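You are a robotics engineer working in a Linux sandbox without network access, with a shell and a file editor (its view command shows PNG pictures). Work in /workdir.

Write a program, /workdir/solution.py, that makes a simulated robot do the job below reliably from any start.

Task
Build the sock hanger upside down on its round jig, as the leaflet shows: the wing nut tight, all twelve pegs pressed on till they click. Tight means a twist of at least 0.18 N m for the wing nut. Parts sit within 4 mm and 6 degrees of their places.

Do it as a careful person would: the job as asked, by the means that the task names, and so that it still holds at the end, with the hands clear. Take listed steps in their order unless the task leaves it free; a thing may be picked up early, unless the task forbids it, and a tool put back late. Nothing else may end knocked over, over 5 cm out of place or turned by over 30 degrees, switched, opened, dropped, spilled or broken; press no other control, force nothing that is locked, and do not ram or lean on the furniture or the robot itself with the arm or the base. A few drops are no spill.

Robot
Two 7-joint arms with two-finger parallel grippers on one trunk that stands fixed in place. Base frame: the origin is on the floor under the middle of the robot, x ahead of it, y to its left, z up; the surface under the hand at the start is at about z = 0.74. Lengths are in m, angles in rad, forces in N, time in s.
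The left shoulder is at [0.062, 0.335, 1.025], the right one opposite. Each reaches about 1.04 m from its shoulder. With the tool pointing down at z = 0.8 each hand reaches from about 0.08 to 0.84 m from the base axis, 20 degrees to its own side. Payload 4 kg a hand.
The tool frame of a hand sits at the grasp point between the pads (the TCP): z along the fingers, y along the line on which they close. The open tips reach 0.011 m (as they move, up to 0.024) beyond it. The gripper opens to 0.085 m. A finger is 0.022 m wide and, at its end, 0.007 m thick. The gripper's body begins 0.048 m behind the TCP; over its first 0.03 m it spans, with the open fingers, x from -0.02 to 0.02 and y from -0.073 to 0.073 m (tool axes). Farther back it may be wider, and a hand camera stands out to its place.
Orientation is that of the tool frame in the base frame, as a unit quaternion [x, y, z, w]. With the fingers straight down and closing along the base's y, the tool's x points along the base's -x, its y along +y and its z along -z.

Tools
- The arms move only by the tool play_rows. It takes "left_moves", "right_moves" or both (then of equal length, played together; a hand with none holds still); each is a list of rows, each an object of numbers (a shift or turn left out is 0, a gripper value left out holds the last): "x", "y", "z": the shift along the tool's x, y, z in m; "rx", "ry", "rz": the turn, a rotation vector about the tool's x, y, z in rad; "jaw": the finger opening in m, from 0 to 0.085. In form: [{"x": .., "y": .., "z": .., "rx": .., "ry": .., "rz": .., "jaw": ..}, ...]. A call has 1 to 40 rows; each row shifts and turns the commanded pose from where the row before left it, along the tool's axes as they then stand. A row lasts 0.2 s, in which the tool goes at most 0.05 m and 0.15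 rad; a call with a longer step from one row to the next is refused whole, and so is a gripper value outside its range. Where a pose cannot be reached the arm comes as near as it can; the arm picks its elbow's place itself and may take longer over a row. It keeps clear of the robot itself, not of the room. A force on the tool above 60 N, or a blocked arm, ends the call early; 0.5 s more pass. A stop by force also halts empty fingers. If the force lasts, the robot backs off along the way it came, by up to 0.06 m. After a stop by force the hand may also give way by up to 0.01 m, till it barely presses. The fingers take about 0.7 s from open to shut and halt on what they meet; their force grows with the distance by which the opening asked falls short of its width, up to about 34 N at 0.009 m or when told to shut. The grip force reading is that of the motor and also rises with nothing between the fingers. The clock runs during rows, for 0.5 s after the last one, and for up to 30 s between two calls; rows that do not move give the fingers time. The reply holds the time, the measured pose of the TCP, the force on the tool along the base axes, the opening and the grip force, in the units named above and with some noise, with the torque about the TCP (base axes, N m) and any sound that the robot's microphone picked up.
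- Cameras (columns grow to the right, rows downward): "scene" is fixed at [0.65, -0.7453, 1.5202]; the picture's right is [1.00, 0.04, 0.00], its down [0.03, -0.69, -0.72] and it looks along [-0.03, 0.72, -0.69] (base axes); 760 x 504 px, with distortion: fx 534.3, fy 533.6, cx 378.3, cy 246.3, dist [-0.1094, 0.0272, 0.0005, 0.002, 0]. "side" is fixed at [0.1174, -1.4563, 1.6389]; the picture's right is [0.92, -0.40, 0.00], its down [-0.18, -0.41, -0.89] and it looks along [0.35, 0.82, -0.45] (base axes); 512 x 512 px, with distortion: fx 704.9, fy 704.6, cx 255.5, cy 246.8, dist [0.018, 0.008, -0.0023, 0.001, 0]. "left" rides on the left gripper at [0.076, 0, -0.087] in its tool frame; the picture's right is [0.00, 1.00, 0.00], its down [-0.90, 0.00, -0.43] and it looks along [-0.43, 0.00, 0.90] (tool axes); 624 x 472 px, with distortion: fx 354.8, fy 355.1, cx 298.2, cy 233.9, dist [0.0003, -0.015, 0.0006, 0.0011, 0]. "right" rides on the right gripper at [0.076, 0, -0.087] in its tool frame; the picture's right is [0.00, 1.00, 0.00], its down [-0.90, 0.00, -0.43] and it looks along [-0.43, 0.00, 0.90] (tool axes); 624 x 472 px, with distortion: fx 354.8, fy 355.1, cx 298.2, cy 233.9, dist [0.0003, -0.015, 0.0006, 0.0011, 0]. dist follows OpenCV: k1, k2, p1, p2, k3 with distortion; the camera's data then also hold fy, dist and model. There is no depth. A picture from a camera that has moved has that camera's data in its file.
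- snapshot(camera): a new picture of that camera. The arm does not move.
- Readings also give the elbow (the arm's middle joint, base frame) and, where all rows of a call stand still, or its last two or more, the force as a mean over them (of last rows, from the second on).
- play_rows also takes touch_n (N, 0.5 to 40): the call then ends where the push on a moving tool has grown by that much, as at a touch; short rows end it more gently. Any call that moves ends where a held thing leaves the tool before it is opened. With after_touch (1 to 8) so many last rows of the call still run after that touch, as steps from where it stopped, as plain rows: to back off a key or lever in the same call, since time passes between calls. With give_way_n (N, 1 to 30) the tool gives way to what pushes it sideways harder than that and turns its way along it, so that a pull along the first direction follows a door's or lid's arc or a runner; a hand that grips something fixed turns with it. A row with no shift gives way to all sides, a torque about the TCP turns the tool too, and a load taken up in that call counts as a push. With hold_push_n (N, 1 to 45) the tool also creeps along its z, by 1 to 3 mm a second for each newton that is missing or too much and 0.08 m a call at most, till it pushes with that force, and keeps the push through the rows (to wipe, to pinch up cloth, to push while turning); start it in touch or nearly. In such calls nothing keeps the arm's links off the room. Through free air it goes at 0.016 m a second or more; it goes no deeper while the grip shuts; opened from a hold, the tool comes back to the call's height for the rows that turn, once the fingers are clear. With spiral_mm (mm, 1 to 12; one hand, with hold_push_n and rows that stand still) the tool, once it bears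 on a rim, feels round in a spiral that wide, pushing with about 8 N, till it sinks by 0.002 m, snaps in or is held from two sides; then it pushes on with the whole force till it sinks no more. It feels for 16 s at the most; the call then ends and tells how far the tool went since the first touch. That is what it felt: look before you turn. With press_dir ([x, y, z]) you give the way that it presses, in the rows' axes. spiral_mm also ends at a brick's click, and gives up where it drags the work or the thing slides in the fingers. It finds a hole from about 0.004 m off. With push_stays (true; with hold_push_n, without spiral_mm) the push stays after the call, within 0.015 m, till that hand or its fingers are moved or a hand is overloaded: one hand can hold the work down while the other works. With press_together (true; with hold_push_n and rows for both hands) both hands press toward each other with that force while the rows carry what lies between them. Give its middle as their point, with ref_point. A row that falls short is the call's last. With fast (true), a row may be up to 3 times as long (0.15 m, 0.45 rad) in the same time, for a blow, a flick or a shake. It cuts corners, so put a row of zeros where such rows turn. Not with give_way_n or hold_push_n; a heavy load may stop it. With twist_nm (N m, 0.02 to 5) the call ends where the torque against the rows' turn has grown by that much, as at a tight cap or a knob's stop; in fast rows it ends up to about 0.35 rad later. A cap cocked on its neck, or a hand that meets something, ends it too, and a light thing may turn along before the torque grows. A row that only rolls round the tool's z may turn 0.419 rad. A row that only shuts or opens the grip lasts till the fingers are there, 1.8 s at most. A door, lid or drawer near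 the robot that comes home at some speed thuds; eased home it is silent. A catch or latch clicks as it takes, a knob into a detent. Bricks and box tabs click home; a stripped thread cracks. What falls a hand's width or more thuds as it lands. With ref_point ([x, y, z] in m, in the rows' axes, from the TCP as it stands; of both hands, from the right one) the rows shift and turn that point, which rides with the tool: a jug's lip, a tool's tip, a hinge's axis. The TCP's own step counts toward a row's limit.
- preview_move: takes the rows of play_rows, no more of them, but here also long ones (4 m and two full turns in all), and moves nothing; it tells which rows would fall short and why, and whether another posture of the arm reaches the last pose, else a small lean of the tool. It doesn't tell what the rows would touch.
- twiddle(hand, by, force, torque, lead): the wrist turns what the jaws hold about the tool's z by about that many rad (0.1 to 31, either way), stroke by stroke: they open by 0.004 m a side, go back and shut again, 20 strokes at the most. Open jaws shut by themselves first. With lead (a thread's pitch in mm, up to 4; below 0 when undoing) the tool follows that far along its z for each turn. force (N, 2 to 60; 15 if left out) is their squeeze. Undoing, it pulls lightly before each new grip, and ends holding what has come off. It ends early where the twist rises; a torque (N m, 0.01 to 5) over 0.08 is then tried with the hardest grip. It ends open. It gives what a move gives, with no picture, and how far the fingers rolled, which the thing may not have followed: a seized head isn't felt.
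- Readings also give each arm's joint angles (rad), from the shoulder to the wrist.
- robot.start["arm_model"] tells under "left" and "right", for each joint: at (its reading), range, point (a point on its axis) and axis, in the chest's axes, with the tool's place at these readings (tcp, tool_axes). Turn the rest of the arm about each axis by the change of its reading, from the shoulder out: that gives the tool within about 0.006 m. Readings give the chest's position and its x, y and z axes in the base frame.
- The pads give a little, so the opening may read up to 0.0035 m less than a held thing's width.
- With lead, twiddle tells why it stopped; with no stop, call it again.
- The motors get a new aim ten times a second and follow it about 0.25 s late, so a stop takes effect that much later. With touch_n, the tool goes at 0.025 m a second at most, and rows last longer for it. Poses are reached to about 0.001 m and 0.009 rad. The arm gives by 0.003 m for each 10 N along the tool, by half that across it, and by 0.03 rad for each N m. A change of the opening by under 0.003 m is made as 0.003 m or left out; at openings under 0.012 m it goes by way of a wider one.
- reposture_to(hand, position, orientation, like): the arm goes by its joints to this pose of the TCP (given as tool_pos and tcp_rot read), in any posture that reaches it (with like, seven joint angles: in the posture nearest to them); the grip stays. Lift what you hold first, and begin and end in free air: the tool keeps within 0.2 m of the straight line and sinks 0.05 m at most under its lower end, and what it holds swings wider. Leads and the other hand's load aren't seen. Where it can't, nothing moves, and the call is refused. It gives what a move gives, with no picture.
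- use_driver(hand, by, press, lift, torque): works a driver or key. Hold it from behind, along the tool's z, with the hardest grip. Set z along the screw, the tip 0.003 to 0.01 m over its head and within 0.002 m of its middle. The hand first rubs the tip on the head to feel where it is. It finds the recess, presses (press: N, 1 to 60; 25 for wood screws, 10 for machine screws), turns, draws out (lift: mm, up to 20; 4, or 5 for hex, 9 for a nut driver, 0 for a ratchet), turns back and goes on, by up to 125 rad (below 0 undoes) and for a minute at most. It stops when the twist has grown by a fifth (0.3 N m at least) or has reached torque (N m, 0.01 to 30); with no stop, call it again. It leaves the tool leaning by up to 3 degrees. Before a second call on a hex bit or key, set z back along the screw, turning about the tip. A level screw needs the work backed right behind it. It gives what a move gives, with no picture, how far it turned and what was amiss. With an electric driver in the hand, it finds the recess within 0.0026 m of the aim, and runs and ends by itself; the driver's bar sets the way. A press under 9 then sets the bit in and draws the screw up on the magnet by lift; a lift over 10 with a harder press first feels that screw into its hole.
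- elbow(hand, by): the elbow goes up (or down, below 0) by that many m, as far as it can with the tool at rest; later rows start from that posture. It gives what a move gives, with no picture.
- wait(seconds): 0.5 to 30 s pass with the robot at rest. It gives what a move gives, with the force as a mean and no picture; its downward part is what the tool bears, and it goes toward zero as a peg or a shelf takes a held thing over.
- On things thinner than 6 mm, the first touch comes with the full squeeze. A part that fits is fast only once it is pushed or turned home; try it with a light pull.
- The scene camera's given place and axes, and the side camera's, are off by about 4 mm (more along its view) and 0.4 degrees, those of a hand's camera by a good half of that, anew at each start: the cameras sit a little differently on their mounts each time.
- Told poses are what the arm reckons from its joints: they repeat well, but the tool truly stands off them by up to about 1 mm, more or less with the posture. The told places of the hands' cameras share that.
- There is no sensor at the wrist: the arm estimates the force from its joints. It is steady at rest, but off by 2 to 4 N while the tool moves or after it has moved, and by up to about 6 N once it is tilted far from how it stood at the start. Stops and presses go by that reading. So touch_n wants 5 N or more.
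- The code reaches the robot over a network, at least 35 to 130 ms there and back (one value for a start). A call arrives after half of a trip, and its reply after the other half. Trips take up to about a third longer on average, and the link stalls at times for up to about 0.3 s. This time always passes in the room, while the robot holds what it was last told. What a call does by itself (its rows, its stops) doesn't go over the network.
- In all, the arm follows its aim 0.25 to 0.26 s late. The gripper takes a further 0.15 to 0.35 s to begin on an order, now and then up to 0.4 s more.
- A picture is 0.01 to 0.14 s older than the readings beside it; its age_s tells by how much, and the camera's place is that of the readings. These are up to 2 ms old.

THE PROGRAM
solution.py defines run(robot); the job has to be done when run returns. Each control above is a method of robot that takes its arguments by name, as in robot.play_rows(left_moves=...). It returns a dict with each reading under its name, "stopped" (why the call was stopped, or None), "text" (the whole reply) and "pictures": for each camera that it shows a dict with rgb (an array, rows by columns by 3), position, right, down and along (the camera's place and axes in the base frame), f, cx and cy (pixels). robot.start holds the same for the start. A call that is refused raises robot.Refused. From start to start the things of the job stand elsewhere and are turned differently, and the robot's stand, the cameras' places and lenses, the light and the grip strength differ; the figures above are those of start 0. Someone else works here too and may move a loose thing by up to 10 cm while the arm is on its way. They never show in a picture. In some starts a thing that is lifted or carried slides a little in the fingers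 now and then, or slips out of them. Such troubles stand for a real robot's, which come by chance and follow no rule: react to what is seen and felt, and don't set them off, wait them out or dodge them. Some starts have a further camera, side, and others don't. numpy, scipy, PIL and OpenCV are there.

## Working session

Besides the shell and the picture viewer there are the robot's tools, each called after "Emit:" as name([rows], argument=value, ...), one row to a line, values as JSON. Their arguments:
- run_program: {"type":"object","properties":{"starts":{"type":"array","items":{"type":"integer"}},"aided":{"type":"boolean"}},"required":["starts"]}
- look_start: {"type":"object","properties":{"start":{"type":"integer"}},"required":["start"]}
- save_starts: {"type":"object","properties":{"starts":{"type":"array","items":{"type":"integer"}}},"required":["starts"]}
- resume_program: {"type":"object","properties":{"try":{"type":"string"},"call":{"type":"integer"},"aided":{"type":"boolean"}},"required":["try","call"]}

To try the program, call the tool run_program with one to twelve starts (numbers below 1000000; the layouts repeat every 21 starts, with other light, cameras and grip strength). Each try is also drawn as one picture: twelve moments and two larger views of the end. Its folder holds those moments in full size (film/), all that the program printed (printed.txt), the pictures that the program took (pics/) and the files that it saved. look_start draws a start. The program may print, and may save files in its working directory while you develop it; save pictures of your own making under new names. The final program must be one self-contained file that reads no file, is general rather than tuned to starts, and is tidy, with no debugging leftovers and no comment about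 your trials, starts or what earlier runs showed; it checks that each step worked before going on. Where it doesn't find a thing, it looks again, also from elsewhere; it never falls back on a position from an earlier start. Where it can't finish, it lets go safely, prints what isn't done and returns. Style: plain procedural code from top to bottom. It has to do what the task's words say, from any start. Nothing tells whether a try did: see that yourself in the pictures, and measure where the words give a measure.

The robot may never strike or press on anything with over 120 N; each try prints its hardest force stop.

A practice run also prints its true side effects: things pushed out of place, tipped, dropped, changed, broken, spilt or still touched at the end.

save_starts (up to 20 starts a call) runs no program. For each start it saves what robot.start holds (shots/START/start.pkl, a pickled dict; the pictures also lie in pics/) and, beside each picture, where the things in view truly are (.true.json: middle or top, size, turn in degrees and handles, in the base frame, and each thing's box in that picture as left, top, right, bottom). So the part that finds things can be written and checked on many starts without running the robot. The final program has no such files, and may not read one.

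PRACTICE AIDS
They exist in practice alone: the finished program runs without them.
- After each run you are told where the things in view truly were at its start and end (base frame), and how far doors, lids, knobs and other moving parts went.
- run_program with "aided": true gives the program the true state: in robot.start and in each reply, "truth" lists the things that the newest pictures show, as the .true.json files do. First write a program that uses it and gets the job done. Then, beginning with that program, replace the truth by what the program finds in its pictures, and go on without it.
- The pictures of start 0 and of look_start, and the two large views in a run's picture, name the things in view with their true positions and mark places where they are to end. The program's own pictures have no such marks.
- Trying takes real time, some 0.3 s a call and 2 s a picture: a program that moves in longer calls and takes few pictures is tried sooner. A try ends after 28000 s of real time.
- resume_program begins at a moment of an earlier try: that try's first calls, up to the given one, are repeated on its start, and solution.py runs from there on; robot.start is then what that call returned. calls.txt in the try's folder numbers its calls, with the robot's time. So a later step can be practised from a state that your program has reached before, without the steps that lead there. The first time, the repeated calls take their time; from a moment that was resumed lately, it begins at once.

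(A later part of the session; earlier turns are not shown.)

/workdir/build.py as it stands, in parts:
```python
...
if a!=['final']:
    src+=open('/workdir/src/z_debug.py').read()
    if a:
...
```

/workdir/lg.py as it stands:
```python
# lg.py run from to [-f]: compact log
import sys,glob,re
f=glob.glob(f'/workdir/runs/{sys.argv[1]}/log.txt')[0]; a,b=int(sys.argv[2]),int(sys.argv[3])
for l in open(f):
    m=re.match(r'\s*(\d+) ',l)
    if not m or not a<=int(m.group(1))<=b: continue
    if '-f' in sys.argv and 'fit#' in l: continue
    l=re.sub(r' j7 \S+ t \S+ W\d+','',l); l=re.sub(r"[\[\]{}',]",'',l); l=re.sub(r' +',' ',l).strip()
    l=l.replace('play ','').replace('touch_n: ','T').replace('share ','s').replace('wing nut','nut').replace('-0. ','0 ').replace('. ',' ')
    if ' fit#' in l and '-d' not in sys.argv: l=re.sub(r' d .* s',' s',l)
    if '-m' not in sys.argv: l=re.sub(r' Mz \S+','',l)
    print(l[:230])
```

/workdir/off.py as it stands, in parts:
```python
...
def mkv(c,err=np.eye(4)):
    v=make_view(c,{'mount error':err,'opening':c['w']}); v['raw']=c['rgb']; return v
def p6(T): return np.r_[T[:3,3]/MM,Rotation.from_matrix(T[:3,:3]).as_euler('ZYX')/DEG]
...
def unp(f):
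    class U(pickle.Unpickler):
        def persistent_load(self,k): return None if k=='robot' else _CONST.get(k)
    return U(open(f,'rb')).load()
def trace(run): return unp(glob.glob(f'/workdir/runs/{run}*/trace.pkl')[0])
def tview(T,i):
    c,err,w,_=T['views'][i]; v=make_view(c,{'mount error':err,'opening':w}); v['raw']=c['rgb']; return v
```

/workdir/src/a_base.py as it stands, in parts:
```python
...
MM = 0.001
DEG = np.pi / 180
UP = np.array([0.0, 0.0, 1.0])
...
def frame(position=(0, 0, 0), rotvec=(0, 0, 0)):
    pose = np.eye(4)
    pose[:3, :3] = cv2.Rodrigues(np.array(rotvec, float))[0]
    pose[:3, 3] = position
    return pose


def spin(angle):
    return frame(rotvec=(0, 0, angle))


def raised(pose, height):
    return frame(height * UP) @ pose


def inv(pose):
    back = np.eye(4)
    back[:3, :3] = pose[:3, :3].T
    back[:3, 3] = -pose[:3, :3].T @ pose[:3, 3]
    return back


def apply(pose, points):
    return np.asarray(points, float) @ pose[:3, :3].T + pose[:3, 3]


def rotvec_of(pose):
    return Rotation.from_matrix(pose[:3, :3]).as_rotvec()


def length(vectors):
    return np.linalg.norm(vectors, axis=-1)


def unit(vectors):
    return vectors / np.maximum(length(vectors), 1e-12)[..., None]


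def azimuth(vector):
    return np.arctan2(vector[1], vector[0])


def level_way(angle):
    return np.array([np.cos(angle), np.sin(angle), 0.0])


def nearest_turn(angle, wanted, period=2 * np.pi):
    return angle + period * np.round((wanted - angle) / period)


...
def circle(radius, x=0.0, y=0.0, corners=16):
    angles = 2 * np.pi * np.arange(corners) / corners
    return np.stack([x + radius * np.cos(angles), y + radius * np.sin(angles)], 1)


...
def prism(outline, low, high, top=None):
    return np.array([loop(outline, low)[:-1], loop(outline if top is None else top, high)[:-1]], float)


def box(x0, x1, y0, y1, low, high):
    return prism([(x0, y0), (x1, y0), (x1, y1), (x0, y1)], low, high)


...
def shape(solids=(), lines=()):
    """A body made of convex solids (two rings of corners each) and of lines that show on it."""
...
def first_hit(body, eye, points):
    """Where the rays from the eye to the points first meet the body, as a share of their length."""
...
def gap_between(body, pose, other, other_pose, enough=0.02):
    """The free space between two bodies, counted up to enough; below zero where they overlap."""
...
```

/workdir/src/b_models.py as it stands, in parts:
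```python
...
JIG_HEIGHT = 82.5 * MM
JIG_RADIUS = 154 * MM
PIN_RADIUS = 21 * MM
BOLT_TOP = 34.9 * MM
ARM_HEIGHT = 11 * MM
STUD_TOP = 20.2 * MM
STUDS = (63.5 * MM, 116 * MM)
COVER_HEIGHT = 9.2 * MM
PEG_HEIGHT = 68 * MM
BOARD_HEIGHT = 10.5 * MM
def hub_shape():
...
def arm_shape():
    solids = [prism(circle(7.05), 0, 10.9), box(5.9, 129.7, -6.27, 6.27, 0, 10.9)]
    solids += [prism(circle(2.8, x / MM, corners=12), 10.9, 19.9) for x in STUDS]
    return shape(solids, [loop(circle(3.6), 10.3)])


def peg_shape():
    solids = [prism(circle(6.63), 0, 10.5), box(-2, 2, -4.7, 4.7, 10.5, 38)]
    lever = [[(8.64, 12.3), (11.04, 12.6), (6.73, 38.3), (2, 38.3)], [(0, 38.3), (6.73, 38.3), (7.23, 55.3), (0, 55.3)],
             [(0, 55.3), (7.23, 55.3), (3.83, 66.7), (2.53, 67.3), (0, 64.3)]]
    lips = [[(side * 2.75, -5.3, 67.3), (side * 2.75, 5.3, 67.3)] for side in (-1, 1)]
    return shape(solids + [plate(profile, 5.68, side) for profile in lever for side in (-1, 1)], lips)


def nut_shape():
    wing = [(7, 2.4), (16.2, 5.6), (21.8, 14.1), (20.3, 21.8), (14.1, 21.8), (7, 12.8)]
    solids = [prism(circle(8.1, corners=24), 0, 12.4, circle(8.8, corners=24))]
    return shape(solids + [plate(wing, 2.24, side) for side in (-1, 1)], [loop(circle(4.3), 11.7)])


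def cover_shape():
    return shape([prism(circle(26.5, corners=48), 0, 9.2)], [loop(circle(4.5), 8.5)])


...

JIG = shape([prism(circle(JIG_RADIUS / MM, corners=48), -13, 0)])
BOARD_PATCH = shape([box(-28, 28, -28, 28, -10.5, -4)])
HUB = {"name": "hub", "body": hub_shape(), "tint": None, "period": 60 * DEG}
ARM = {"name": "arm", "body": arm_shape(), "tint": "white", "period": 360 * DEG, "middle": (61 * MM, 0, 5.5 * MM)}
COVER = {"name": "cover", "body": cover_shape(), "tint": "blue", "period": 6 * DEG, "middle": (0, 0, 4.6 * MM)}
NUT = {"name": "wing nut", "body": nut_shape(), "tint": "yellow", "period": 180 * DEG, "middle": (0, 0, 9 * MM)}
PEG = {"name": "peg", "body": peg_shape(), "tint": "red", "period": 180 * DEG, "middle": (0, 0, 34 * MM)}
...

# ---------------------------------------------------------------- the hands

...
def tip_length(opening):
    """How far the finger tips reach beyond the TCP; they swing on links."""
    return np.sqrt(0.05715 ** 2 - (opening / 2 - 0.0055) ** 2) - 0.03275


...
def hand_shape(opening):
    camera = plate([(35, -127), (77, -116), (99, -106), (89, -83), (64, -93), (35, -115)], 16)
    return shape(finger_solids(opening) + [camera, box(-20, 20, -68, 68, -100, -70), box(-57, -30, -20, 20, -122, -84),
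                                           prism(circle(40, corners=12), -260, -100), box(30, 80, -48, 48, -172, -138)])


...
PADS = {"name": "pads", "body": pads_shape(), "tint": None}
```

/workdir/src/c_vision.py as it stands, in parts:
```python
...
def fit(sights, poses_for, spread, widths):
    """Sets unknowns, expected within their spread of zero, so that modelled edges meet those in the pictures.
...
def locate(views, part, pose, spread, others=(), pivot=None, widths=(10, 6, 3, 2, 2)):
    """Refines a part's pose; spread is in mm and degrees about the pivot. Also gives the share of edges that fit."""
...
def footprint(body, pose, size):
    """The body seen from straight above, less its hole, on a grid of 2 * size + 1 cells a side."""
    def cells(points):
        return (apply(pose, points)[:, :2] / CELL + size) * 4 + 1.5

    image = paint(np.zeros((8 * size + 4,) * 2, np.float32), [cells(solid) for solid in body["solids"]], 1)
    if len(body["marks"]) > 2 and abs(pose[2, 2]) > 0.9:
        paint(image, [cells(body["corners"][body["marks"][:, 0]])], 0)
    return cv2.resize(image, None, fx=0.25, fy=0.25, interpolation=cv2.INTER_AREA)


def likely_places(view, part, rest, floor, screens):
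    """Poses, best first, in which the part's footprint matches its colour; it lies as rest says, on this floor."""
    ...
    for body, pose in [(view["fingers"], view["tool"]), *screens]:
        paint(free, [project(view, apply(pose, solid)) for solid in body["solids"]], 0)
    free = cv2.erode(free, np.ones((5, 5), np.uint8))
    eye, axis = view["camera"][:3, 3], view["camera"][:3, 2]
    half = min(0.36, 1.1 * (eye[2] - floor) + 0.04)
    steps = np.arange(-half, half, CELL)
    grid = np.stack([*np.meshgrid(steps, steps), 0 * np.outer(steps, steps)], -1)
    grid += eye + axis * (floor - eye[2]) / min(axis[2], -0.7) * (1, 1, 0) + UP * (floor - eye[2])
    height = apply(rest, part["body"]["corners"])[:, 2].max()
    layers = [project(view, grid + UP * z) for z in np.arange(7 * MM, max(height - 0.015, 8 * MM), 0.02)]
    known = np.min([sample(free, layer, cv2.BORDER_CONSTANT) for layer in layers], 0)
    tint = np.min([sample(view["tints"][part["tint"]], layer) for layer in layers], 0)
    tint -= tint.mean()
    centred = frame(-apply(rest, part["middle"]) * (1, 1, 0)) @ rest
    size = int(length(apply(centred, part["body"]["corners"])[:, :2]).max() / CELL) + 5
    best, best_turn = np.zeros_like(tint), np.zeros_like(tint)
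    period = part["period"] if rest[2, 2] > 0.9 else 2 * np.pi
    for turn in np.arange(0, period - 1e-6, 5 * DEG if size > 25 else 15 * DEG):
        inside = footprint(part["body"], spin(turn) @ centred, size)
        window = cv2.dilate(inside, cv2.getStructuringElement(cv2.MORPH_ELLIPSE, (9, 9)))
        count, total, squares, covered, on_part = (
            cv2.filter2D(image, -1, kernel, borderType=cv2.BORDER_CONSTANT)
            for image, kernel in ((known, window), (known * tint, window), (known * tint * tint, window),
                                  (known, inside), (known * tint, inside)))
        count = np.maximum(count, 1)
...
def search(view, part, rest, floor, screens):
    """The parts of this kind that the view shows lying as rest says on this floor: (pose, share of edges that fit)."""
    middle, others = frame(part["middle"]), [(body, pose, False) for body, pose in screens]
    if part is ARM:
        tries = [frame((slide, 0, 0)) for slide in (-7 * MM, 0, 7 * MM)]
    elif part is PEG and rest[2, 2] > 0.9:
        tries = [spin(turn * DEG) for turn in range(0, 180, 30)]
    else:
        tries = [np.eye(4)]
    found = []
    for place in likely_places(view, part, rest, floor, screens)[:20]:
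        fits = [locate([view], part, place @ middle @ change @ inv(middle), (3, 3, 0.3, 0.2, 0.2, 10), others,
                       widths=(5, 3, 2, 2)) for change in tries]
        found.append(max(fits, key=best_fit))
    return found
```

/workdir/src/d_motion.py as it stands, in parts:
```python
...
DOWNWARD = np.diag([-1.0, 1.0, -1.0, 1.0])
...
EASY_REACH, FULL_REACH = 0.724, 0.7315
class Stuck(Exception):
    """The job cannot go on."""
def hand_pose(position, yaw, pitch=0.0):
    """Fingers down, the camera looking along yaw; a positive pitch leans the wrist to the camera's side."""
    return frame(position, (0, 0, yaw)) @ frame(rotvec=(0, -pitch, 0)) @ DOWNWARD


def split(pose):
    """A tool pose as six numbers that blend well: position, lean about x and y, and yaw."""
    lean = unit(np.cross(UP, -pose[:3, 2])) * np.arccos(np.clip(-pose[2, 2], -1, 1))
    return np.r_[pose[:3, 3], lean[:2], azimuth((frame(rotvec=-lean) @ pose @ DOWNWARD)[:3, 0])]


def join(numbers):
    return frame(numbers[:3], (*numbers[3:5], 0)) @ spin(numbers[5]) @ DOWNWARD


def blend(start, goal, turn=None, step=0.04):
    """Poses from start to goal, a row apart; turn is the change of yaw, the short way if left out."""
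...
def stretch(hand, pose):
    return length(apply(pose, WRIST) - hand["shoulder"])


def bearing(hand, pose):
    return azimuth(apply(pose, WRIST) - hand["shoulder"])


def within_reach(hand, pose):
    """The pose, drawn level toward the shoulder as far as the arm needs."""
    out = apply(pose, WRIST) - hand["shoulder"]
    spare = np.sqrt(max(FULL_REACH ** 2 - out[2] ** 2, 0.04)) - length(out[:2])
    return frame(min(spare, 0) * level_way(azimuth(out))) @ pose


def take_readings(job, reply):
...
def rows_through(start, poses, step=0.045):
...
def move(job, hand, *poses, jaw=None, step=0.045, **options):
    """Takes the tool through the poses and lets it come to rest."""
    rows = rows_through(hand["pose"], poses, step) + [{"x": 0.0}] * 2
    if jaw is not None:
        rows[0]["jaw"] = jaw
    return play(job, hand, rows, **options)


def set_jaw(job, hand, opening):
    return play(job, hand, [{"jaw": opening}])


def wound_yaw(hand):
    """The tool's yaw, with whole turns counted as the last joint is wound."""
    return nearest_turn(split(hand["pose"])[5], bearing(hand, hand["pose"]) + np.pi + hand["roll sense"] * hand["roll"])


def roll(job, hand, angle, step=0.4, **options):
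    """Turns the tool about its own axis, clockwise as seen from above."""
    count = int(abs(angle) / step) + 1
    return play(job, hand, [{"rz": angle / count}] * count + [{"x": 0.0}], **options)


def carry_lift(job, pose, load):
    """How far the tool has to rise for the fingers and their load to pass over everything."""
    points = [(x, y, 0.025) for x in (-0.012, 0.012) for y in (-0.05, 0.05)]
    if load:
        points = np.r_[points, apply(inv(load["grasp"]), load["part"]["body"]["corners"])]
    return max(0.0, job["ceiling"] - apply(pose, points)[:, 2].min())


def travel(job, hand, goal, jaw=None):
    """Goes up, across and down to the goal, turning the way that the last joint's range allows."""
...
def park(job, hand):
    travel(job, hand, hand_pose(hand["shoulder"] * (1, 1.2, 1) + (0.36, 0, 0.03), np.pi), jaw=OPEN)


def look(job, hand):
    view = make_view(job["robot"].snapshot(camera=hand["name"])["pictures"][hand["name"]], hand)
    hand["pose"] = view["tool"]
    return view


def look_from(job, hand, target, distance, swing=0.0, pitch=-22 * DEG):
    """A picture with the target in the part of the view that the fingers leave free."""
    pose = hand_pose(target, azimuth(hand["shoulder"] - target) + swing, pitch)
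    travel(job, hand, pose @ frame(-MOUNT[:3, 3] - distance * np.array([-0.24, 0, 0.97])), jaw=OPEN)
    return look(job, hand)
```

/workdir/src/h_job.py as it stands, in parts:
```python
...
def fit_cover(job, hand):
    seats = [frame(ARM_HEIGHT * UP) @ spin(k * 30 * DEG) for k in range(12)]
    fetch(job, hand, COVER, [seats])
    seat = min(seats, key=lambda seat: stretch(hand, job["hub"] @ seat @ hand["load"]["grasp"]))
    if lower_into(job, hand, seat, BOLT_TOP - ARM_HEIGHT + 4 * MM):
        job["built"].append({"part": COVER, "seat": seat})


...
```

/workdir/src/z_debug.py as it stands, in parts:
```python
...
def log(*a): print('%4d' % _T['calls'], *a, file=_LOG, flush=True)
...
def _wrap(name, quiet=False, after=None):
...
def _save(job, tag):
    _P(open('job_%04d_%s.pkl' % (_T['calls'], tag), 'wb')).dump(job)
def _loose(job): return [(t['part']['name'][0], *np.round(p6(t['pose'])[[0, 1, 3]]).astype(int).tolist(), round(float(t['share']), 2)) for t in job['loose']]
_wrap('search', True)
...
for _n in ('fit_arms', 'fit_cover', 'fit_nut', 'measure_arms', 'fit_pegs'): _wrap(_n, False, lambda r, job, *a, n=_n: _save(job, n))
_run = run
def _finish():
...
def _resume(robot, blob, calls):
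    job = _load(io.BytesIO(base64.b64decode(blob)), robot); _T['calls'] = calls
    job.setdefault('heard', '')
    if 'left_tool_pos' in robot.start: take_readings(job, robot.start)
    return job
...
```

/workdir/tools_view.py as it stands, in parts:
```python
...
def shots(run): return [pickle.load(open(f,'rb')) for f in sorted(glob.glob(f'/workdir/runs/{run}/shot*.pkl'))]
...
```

View /workdir/start0/pics/000_scene.png

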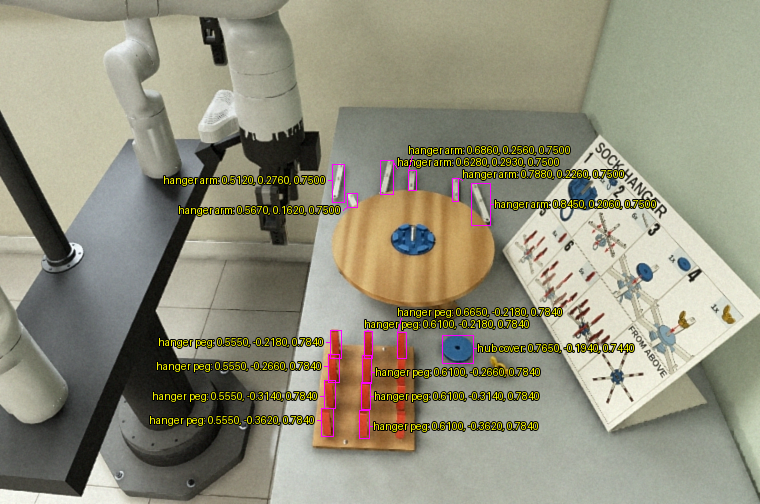

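```bash
cd /workdir && cp -r src tmp/src_020 && cat > tmp/t10.py <<'EOF'
exec(open('/workdir/off.py').read())
def where(job, thing):
    return where(job, thing.get("on")) @ thing["seat"] if thing else job["hub"]
def follow(job, view, hidden_by=(), widths=(12, 7, 3, 2, 2)):
    loose = [thing for thing in job["built"] if thing["part"] is ARM or thing["part"] is COVER]
    bodies = [(view["fingers"], view["tool"], False), *hidden_by]
    def around(besides):
        return bodies + [(thing["part"]["body"], where(job, thing), False) for thing in job["built"] if thing is not besides]
    def seats_for(x):
        return [frame(thing["centre"] + (a * MM, b * MM, 0), (0, 0, azimuth(thing["seat"][:3, 0]) + turn * DEG))
                for thing, (a, b, turn) in zip(loose, x[4:].reshape(-1, 3))]
    def poses_for(x):
        hub = job["hub"] @ frame(x[:3] * MM, (0, 0, x[3] * DEG))
        return [hub] + [hub @ seat for seat in seats_for(x)]
    sights = [(view, HUB, around(None))] + [(view, thing["part"], around(thing)) for thing in loose]
    x, shares = fit(sights, poses_for, np.r_[1.5, 1.5, 1.5, 2, [0.25, 0.25, 1.5] * len(loose)], widths)
    job["hub"] = frame((0, 0, -x[2] * MM)) @ poses_for(x)[0]
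    for thing, seat in zip(loose, seats_for(x)): thing["seat"] = seat
    return x, shares
for run in sys.argv[1:]:
    T=trace(run); f=sorted(glob.glob(f'runs/{run}/job_*fit_cover.pkl'))[0]; job=unp(f); c0=int(f.split('job_')[1][:4])
    for t in job['built']: t['centre']=t['seat'][:3,3].copy(); t['yaw0']=azimuth(t['seat'][:3,0])
    job['built'].sort(key=lambda t:(t['part'] is not ARM, t['yaw0']%(2*np.pi)))
    print(run,p6(job['hub']))
    ids=[(i,F) for i,F in enumerate(T['fits']) if T['views'][F['views'][0]][3]>c0]
    seen=set(); n=0
    for i,F in ids:
        v=F['views'][0]
        if v in seen or not (F['part'] is NUT and F['pivot'] is None and abs(F['out'][1,3])<0.02 or F['part'] is ARM): continue
        seen.add(v); n+=1
        if n>19: break
        hid=[(NUT['body'],F['out'],False)] if F['part'] is NUT else [o for o in F['others'] if o[0] is PEG['body']]
        t0=time.time(); x,sh=follow(job,tview(T,v),hid)
        if n in(1,2,6,10) or n>11: print('v%d'%v,F['part']['name'][0],'hub %.1f %.1f dz %.1f yaw %.1f'%(*p6(job['hub'])[:2],x[2],p6(job['hub'])[3]),'arms',' '.join('%.1f'%(nearest_turn(azimuth(t['seat'][:3,0])-t['yaw0'],0)/DEG) for t in job['built'][:6]),'s',' '.join('%d'%(s*10) for s in sh),'%.1fs'%(time.time()-t0))
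EOF
python tmp/t10.py 020_start6 020_start19 020_start2 020_start7
```

```text
020_start6 [684.08   0.15 821.28  30.65   0.06   0.2 ]
v50 w hub 682.8 0.6 dz -0.2 yaw 30.3 arms 0.3 0.3 0.1 1.0 -0.8 0.5 s 8 9 9 9 3 7 6 5 0.3s
v51 w hub 682.8 0.6 dz -0.1 yaw 30.2 arms 0.4 0.4 0.2 1.1 -0.6 0.5 s 8 8 9 9 3 9 9 5 0.3s
v55 w hub 683.9 0.2 dz 0.2 yaw 28.9 arms 1.6 1.9 2.2 2.2 0.7 1.5 s 7 5 9 8 6 9 9 6 0.3s
v59 w hub 683.8 0.8 dz 0.1 yaw 30.0 arms 0.2 0.3 0.9 1.1 -0.5 0.7 s 7 6 9 9 7 9 9 6 0.3s
v61 w hub 683.9 1.4 dz 0.2 yaw 30.1 arms -0.5 0.2 1.0 1.0 -0.4 0.7 s 7 5 9 9 7 8 9 5 0.3s
v62 w hub 683.5 1.0 dz 0.0 yaw 30.0 arms -0.5 0.2 1.0 0.9 -0.4 1.0 s 7 5 9 8 9 8 9 5 0.3s
v63 w hub 683.9 0.5 dz -0.1 yaw 30.0 arms -0.4 0.1 0.7 0.7 -0.4 1.3 s 7 6 9 9 9 8 9 5 0.3s
v64 w hub 684.1 -0.9 dz -0.8 yaw 25.5 arms -0.5 3.6 -0.1 -0.4 -0.8 0.7 s 7 9 1 5 8 8 7 4 0.3s
v65 a hub 685.2 -1.8 dz -1.4 yaw 25.8 arms -0.9 -1.0 -1.2 -0.8 -1.1 0.5 s 4 9 9 9 9 9 9 3 0.2s
v68 a hub 684.6 -1.1 dz -2.3 yaw 25.8 arms -1.0 -0.9 -1.2 -0.7 -1.1 0.2 s 6 9 9 0 2 0 9 2 0.2s
v69 a hub 684.4 -1.1 dz -1.4 yaw 26.0 arms -1.1 -1.1 -1.2 -0.7 -1.1 -0.1 s 8 9 8 0 0 0 9 3 0.2s
v71 a hub 684.6 -1.0 dz -1.5 yaw 26.6 arms -1.6 -1.4 -1.6 -0.5 -1.0 -0.1 s 8 9 9 7 2 5 0 2 0.2s
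020_start19 [686.39  -1.24 821.85  30.43  -0.03   0.22]
v56 w hub 685.0 -1.7 dz 0.2 yaw 30.5 arms -0.4 0.4 -0.9 -1.8 0.7 0.3 s 8 9 9 9 6 7 6 6 0.2s
v57 w hub 685.0 -1.6 dz 0.2 yaw 30.5 arms -0.4 0.3 -0.9 -1.9 1.0 -0.2 s 9 9 9 9 8 7 9 6 0.3s
v61 w hub 684.8 -2.3 dz -0.5 yaw 28.0 arms 2.5 2.9 2.2 0.4 3.9 3.3 s 7 9 9 8 6 9 9 6 0.3s
v65 w hub 684.5 -1.3 dz -0.2 yaw 27.7 arms 2.6 3.5 3.0 1.2 4.3 3.4 s 6 9 9 7 7 9 9 6 0.3s
v67 w hub 684.6 -0.8 dz -0.3 yaw 27.8 arms 2.6 3.7 3.2 1.3 4.4 3.1 s 8 9 9 7 9 9 9 6 0.3s
v68 w hub 684.8 -1.8 dz 0.2 yaw 27.8 arms 2.7 3.8 3.2 1.2 4.5 3.3 s 8 9 9 8 7 9 9 5 0.3s
v69 w hub 684.6 -1.3 dz 0.1 yaw 27.9 arms 2.6 3.8 3.2 1.2 4.4 3.0 s 8 9 9 8 9 9 9 5 0.3s
v70 w hub 684.2 0.1 dz -0.4 yaw 26.8 arms 2.7 3.9 3.3 1.3 3.2 1.7 s 8 9 8 3 9 8 9 6 0.3s
v71 a hub 684.9 -0.1 dz 0.3 yaw 26.9 arms 2.5 3.9 4.2 1.1 3.4 1.6 s 9 9 2 2 4 9 9 3 0.2s
v74 a hub 684.5 -0.3 dz -1.0 yaw 26.9 arms 2.7 3.8 4.2 1.3 3.4 1.4 s 9 9 1 0 7 0 9 5 0.2s
v75 a hub 684.5 -0.4 dz -1.2 yaw 27.8 arms 1.6 2.7 4.2 1.3 3.4 0.4 s 5 9 7 0 0 0 8 1 0.2s
v77 a hub 684.4 -0.2 dz -0.9 yaw 27.3 arms 2.5 2.8 3.5 1.3 3.0 1.4 s 8 9 0 7 0 8 9 3 0.2s
020_start2 [686.4   -1.91 824.41  31.52   0.07   0.19]
v50 w hub 686.1 -1.9 dz -0.5 yaw 30.2 arms -0.6 -0.5 0.1 -1.6 0.2 -0.6 s 8 9 9 9 7 7 6 5 0.2s
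v51 w hub 686.3 -1.9 dz -0.3 yaw 30.4 arms -0.7 -0.6 0.0 -1.8 -0.7 -0.7 s 8 9 9 9 6 9 9 5 0.2s
v55 w hub 686.6 -2.3 dz -0.5 yaw 29.0 arms 1.1 0.8 1.9 0.1 1.0 1.3 s 6 9 9 8 8 9 9 6 0.3s
v59 w hub 686.6 -3.0 dz -0.6 yaw 28.5 arms 1.8 1.3 2.7 1.1 1.6 1.9 s 7 9 9 8 6 9 9 5 0.3s
v61 w hub 686.5 -2.8 dz -0.6 yaw 29.1 arms 1.2 0.6 2.3 0.3 0.7 1.2 s 7 9 9 8 8 9 9 4 0.3s
v62 w hub 687.1 -2.3 dz -0.9 yaw 30.2 arms -0.0 -0.4 1.4 -0.8 -0.7 -0.3 s 7 9 9 7 9 9 9 5 0.3s
v63 w hub 687.1 -2.4 dz -0.6 yaw 29.8 arms -0.0 -0.6 1.4 -0.6 -0.9 -0.4 s 7 9 9 9 9 9 9 4 0.3s
v64 w hub 685.5 -2.4 dz -1.0 yaw 26.8 arms -0.3 -0.7 0.5 -0.9 -1.1 -0.9 s 7 8 9 9 9 9 9 6 0.3s
v65 a hub 686.4 -2.9 dz -1.4 yaw 26.6 arms -0.4 -0.5 0.9 -0.9 -0.9 -0.8 s 5 9 9 9 9 9 9 3 0.2s
v68 a hub 685.9 -2.6 dz -2.0 yaw 26.4 arms -0.1 -0.1 0.9 -1.3 -0.9 -0.7 s 7 8 9 0 7 0 9 4 0.2s
v69 a hub 685.4 -3.1 dz -1.2 yaw 26.8 arms -0.5 -0.8 0.9 -1.3 -0.9 -1.0 s 0 9 8 0 0 0 7 3 0.2s
v71 a hub 686.5 -2.2 dz -1.8 yaw 27.5 arms -1.4 -0.8 0.5 -1.3 -1.2 -1.0 s 6 9 9 7 0 6 0 3 0.2s
020_start7 [686.65   0.52 822.01  30.08  -0.01   0.13]
v52 w hub 685.6 1.0 dz -0.5 yaw 30.0 arms -0.4 0.4 -0.2 0.2 0.6 -0.7 s 6 9 9 8 7 8 6 4 0.2s
v53 w hub 685.6 0.9 dz -0.5 yaw 30.0 arms -0.4 0.4 -0.2 0.2 0.3 0.1 s 6 9 9 8 7 9 8 5 0.2s
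v57 w hub 685.7 1.2 dz -0.4 yaw 29.7 arms -0.2 0.7 0.6 0.8 0.9 0.5 s 8 6 9 9 9 9 9 5 0.3s
v61 w hub 685.7 -0.6 dz -0.4 yaw 29.9 arms 0.3 0.6 -0.1 0.4 0.5 0.7 s 7 9 9 9 8 8 9 5 0.3s
v63 w hub 685.6 0.2 dz -0.1 yaw 29.8 arms 0.1 0.4 0.1 0.9 0.5 0.4 s 7 9 9 9 9 9 9 4 0.3s
v64 w hub 685.5 0.3 dz 0.0 yaw 29.3 arms 0.6 1.0 0.8 1.4 1.3 1.0 s 8 9 9 9 9 9 9 5 0.3s
v65 w hub 685.0 0.7 dz 0.3 yaw 28.2 arms 1.9 2.4 2.4 3.0 3.1 2.5 s 8 9 9 9 9 9 9 6 0.3s
v66 w hub 684.4 0.6 dz -0.4 yaw 26.0 arms 0.8 1.4 5.6 2.7 2.4 0.7 s 8 9 9 2 9 5 7 5 0.3s
v67 a hub 685.6 -0.3 dz -0.1 yaw 26.0 arms 0.9 1.4 2.7 2.7 2.3 0.7 s 7 9 5 9 9 9 9 3 0.2s
v70 a hub 685.0 0.7 dz -1.9 yaw 25.9 arms 1.1 1.7 2.7 2.5 2.3 0.8 s 6 9 8 0 7 0 9 2 0.2s
v71 a hub 684.6 0.4 dz -1.3 yaw 26.2 arms 0.7 1.3 2.7 2.5 2.3 0.5 s 1 9 8 0 0 0 9 1 0.2s
v73 a hub 684.6 0.8 dz -1.4 yaw 26.7 arms 0.0 1.2 2.5 2.5 1.9 0.5 s 8 9 9 8 0 6 0 3 0.2s
```

```bash
cd /workdir && python ps.py 020_start6 020_start10 020_start7 | cut -c1-150 | head -40; python lg.py 020_start10 470 500 -d | cut -c1-170
```

```text
020_start10
020_start6
   c276 f174 yaw-156 p-26 az825.7 |  6.7/5 5.9/9 4.6/13 0.6/14S(0.4)
   c295 f181 yaw -95 p-25 az824.3 |  7.1/7 6.4/11 5.4/15 4.1/20 0.3/21S(1.3)
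   c315 f188 yaw 146 p-25 az823.9 |  6.4/7 5.8/12 4.2/16 3.7/21 -0.5/22S(1.0)
   c335 f195 yaw 145 p-15 az823.7 |  9.5/13 9.5/19 9.4/25 9.5/2
   c344 f201 yaw 144 p-15 az823.8 |  9.5/12 9.5/18 9.4/24 9.6/2
   c353 f207 yaw 144 p-15 az823.9 |  8.5/11 8.4/18 8.3/24 7.6/-1
   c362 f213 yaw 144 p-17 az824. |  6.3/9 4.8/13 3.8/19 0.0/20S(1.3)
   c381 f220 yaw -95 p-17 az824.9 |  9.8/16 9.8/22 10.0/0
   c389 f226 yaw -95 p-16 az825.2 |  9.8/16 9.8/21 9.9/0
   c397 f232 yaw -95 p-17 az825.4 |  9.9/15 9.8/21 9.8/0
   c405 f238 yaw -95 p-16 az825.5 |  9.8/14 9.7/21 9.9/-0
020_start7
   c273 f174 yaw-153 p-25 az826. |  7.5/5 6.6/9 5.8/13 4.6/16 4.1/20 3.1/24 -1.3/23S(5.1)
   c295 f181 yaw -92 p-26 az824.9 |  6.4/7 5.3/11 4.0/15 0.2/17S(0.8)
   c314 f188 yaw 147 p-25 az824.5 |  7.3/9 6.6/14 5.6/18 4.6/23 0.2/24S(1.5)
   c334 f195 yaw 150 p-16 az824.1 |  7.0/9 6.4/14 4.7/19 0.6/20S(0.9)
   c353 f202 yaw -90 p-15 az823.6 |  6.3/12 4.8/16 0.3/15S(1.0)
   c371 f209 yaw-150 p-15 az824.7 |  10.0/12 9.9/18 9.0/23 9.2/2
   c380 f215 yaw-150 p-19 az824.8 |  9.1/11 9.0/17 8.3/21 8.5/1
   c389 f221 yaw-150 p-23 az824.8 |  8.3/11 7.9/16 7.6/20 6.6/23 5.1/26 3.5/29 1.7/30 -2.1/31
   c404 f227 yaw-149 p-23 az825. |  1.0/-1 -3.6/-2 -8.9/-1 -11.5/4 -11.6/10 -12.4/14 -14.5/16 -16.9/18
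```

```bash
cd /workdir && python - <<'EOF'
import re
p='src/a_base.py'; s=open(p).read()
s=s.replace('''def nearest_turn(''','''def yaw_of(pose):
    return azimuth(pose[:3, 0])


def is_upright(pose):
    return pose[2, 2] > 0.95


def without(items, item):
    return [other for other in items if other is not item]


def nearest_turn(''')
open(p,'w').write(s)

p='src/b_models.py'; s=open(p).read()
a=s.index('JIG = shape('); b=s.index('# ---------------------------------------------------------------- the hands')
s=s[:a]+'''def lying(tip, roll):
    return frame(rotvec=(tip * DEG, 0, 0)) @ spin(roll * DEG)


# Of each kind of part: "period" is the turn after which it looks the same, "turns" are the ways in which it may sit
# in its place, and "rests" those in which it may lie about. A fallen one is gripped by "pinch" (point in mm, width)
# and rights itself from a tilt of "slack" degrees.
HUB = {"name": "hub", "body": hub_shape(), "tint": None}
HUB_DISC = {"name": "hub", "body": shape([prism(circle(41, corners=48), 0, 6)]), "tint": "blue", "period": 6 * DEG,
            "middle": (0, 0, 3 * MM)}
ARM = {"name": "arm", "count": 6, "body": arm_shape(), "tint": "white", "middle": (61 * MM, 0, 5.5 * MM),
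       "period": 360 * DEG, "turns": [0], "rests": [np.eye(4), lying(90, 0), lying(-90, 0)],
       "pinch": ((63.5, 0, 23), 0.0056), "slack": 35}
COVER = {"name": "cover", "count": 1, "body": cover_shape(), "tint": "blue", "middle": (0, 0, 4.6 * MM),
         "period": 6 * DEG, "turns": range(0, 360, 30), "rests": [np.eye(4)],
         "pinch": ((0, 0, 4.6), 0.053), "slack": 40}
NUT = {"name": "wing nut", "count": 1, "body": nut_shape(), "tint": "yellow", "middle": (0, 0, 9 * MM),
       "period": 180 * DEG, "turns": range(0, 360, 15), "rests": [np.eye(4), lying(87, 17), lying(87, -17)],
       "pinch": ((0, 0, 16), 0.0425), "slack": 12}
PEG = {"name": "peg", "count": 12, "body": peg_shape(), "tint": "red", "middle": (0, 0, 34 * MM),
       "period": 180 * DEG, "turns": [0, 180], "rests": [np.eye(4), lying(91, 0), lying(95, 90)],
       "pinch": ((0, 0, 48), 0.0127), "slack": 0}
JIG = shape([prism(circle(JIG_RADIUS / MM, corners=48), -13, 0)])
BOARD_PATCH = shape([box(-28, 28, -28, 28, -10.5, -4)])


'''+s[b:]
s=s.replace("prism(circle(40, corners=12), -260, -100)","prism(circle(40, corners=12), -350, -100)")
open(p,'w').write(s)

p='src/c_vision.py'; s=open(p).read()
s=s.replace('''    height = apply(rest, part["body"]["corners"])[:, 2].max()
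''','''    corners = apply(rest, part["body"]["corners"])
    height = np.ptp(corners[:, 2])
''').replace('''centred = frame(-apply(rest, part["middle"]) * (1, 1, 0)) @ rest''','''centred = frame(-np.r_[apply(rest, part["middle"])[:2], corners[:, 2].min()]) @ rest''')
s=s.replace('if rest[2, 2] > 0.9 else','if is_upright(rest) else').replace('and rest[2, 2] > 0.9:','and is_upright(rest):').replace('abs(pose[2, 2]) > 0.9:','is_upright(pose):')
open(p,'w').write(s)

p='src/d_motion.py'; s=open(p).read()
s=s.replace('''for y in (-0.05, 0.05)]
''','''for y in (-0.05, 0.05)] + [(0.1, 0, -0.08)]
''')
s=s.replace("np.r_[pose[:3, 3], lean[:2], azimuth((frame(rotvec=-lean) @ pose @ DOWNWARD)[:3, 0])]","np.r_[pose[:3, 3], lean[:2], yaw_of(frame(rotvec=-lean) @ pose @ DOWNWARD)]")
s=s.replace('''def look(job, hand):''','''def change_hands(job):
    """Parks the hand that is at work and gives the work to the other one."""
    park(job, job["hand"])
    job["hand"] = job["left"] if job["hand"] is job["right"] else job["right"]


def look(job, hand):''')
open(p,'w').write(s)
EOF
cat > src/e_find.py <<'EOF'


# ---------------------------------------------------------------- keeping track of the hanger

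GOOD_FIT = 0.55


def find_hub(job, hand):
    """Finds the hub, and from it and the open pads how this hand's camera really sits."""
    floor = job["table"] + JIG_HEIGHT
    guesses = [job["hub"][:2, 3]] * 2 if "hub" in job else []
    for x, y in guesses + [(0.68, 0), (0.62, 0.15), (0.62, -0.15), (0.78, 0), (0.55, 0)]:
        places = [job["hub"]] if guesses else likely_places(
            look_from(job, hand, np.array([x, y, floor]), 0.3), HUB_DISC, np.eye(4), floor, [])
        guesses = guesses[1:]
        if not places:
            continue
        views = [look_from(job, hand, places[0][:3, 3], 0.17, swing * DEG) for swing in (-50, 50)]
        hub, share = max((locate(views[:1], HUB, places[0] @ spin(turn * DEG), (4, 4, 8, 0.2, 0.2, 6), widths=(20, 10, 5, 2))
                          for turn in range(0, 60, 12)), key=best_fit)

        def frames(x):
            return [frame(six[:3] * MM, six[3:] * DEG) for six in x.reshape(-1, 6)]

        def poses_for(x):
            shift, mount, *slack = frames(x)
            return ([view["tool"] @ inv(error @ mount) @ inv(view["tool"]) @ hub @ shift for view, error in zip(views, slack)]
                    + [view["tool"] @ inv(mount) for view in views])

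        sights = [(view, HUB, [(view["fingers"], view["tool"], False)]) for view in views] + [(view, PADS, []) for view in views]
        spread = np.r_[3, 3, 3, 0.1, 0.1, 3, 2.5, 2.5, 2.5, 0.3, 0.3, 0.3, [0.3, 0.3, 0.3, 0.1, 0.1, 0.05] * 2]
        x, shares = fit(sights, poses_for, spread, (28, 18, 10, 5, 3, 2, 2))
        if shares.min() > GOOD_FIT:
            shift, hand["mount error"], *_ = frames(x)
            job["hub"] = frame((hub @ shift)[:3, 3]) @ spin(yaw_of(hub @ shift))
            job["table"] = job["hub"][2, 3] - JIG_HEIGHT
            job["ceiling"] = job["hub"][2, 3] + BOLT_TOP + 0.008
            return
    raise Stuck("the hub was not found")


def new_place(part, seat, on=None):
    """A place for a part, on the hub or on another part; play is how the part stands off it once it is in."""
    return {"part": part, "seat": seat, "on": on, "play": np.eye(4)}


def where(job, place):
    return where(job, place["on"]) @ place["seat"] @ place["play"] if place else job["hub"]


def built(job, part):
    return [place for place in job["built"] if place["part"] is part]


def built_bodies(job, besides=None):
    return [(place["part"]["body"], where(job, place)) for place in without(job["built"], besides)]


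def screening(bodies):
    return [(body, pose, False) for body, pose in bodies]


def follow_hub(job, view, hidden_by=()):
    """Notes where the hub now stands in the jig, and the arms and the cover on the hub: all of them have some play.

    Gives the share of edges that fit, for the hub and for each of those parts.
    """
    places = built(job, ARM) + built(job, COVER)

    def plays_for(x):
        return [frame((a * MM, b * MM, 0), (0, 0, yaw_of(place["play"]) + turn * DEG))
                for place, (a, b, turn) in zip(places, x[4:].reshape(-1, 3))]

    def poses_for(x):
        hub = job["hub"] @ frame(x[:3] * MM, (0, 0, x[3] * DEG))
        return [hub] + [hub @ place["seat"] @ play for place, play in zip(places, plays_for(x))]

    in_front = [(view["fingers"], view["tool"]), *hidden_by]
    sights = [(view, place["part"] if place else HUB, screening(in_front + built_bodies(job, place))) for place in [None] + places]
    spread = np.r_[1.5, 1.5, 1.2, 1.5, [0.25, 0.25, 1.5] * len(places)]
    x, shares = max((fit(sights, poses_for, spread, widths) for widths in ((6, 3, 2, 2), (16, 10, 6, 3, 2, 2))),
                    key=lambda result: result[1].sum())
    if shares.max() > 0.4:
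        job["hub"] = raised(poses_for(x)[0], -x[2] * MM)
        for place, play in zip(places, plays_for(x)):
            place["play"] = play
    return shares


# ---------------------------------------------------------------- finding loose parts

ON_FLOOR = (3, 3, 0.4, 0.15, 0.15, 5)
ANYHOW = (4, 4, 8, 10, 10, 10)


def middle_of(thing):
    return apply(thing["pose"], thing["part"]["middle"])


def bottom_of(thing):
    return apply(thing["pose"], thing["part"]["body"]["corners"])[:, 2].min()


def on_jig(job, thing):
    return bottom_of(thing) > job["hub"][2, 3] - 0.02


def loose(job, part):
    return [thing for thing in job["loose"] if thing["part"] is part]


def loose_bodies(job, besides=None):
    return [(thing["part"]["body"], thing["pose"]) for thing in without(job["loose"], besides)]


def missing(job, part):
    return part["count"] - len(built(job, part)) - len(loose(job, part))


def note_things(job, part, found):
    """Adds finds to the loose things; of two that overlap, the one that fits its pictures better stays."""
    for pose, share in sorted(found, key=best_fit, reverse=True):
        middle = apply(pose, part["middle"])
        if share < (0.4 if part is PEG and is_upright(pose) else GOOD_FIT) or middle[0] < 0.45 or length(middle[:2]) > 1.0:
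            continue
        if any(gap_between(part["body"], pose, body, place) < -2.5 * MM for body, place in built_bodies(job)):
            continue
        rivals = [thing for thing in loose(job, part) if gap_between(part["body"], pose, part["body"], thing["pose"]) < -1.5 * MM]
        if all(share > thing["share"] for thing in rivals):
            job["loose"] = functools.reduce(without, rivals, job["loose"]) + [{"part": part, "pose": pose, "share": share}]


def scan(job, views, part, thorough):
    """Notes the parts of this kind that both views show upright; if thorough, also those that have fallen anywhere."""
    floors = [job["table"] + height for height in [0] + [BOARD_HEIGHT] * (thorough or part is PEG) + [JIG_HEIGHT] * thorough]
    for rest in part["rests"] if thorough else part["rests"][:1]:
        screens = built_bodies(job) + loose_bodies(job) * thorough
        for floor in floors:
            hiding = screens + [(JIG, job["hub"])] * (floor < job["hub"][2, 3] - 0.02)
            found = []
            for pose, _ in search(views[0], part, rest, floor, hiding):
                settled, share = locate(views, part, pose, ON_FLOOR, screening(hiding), widths=(4, 2, 2))
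                found.append((raised(settled, pose[2, 3] - settled[2, 3]), share))
                if thorough and share < 0.7:
                    propped, share = locate(views, part, pose, ANYHOW, screening(hiding), widths=(16, 10, 6, 3, 2, 2))
                    found.append((propped, share - 0.15))
            note_things(job, part, found)


def survey(job, hand, parts):
    """Looks the hand's side of the table over afresh; while parts are missing it looks further, and for fallen ones too."""
    job["loose"] = [thing for thing in job["loose"] if not any(thing["part"] is part for part in parts)]
    side, centre = np.sign(hand["shoulder"][1]), job["hub"][:3, 3]
    near, far, outer = (centre + (ahead, side * aside, -JIG_HEIGHT) for ahead, aside in ((-0.08, 0.28), (0.13, 0.26), (0, 0.45)))
    further = sorted([(centre, 0), (near, 60), (far, -60), (outer, 0), (near, -60), (far, 60), (centre, 90), (centre, -90)],
                     key=lambda lookout: length(lookout[0] - job["lost at"]) + 0.002 * abs(lookout[1]))
    for count, (target, swing) in enumerate([(near, 0), (far, 0)] + further):
        views = [look_from(job, hand, target, 0.34, swing * DEG, -16 * DEG if target is near else -24 * DEG)]
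        move(job, hand, within_reach(hand, hand["pose"] @ frame((0, 0.06, 0))))
        views.append(look(job, hand))
        for part in parts:
            scan(job, views, part, count > 1 and missing(job, part) > 0)
        if count > 0 and not any(missing(job, part) > 0 for part in parts):
            break
    job["in doubt"] = False
    if not job["board"]:
        job["board"] = [(BOARD_PATCH, thing["pose"]) for thing in loose(job, PEG) if bottom_of(thing) > job["table"] + 5 * MM]


def note_loss(job, position):
    job["lost at"], job["in doubt"] = position, True


def look_again(job, hand, thing):
    """Refines a loose thing's pose from where the hand stands. False if it is not there."""
    others = [(JIG, job["hub"], False)] * (not on_jig(job, thing)) + screening(built_bodies(job))
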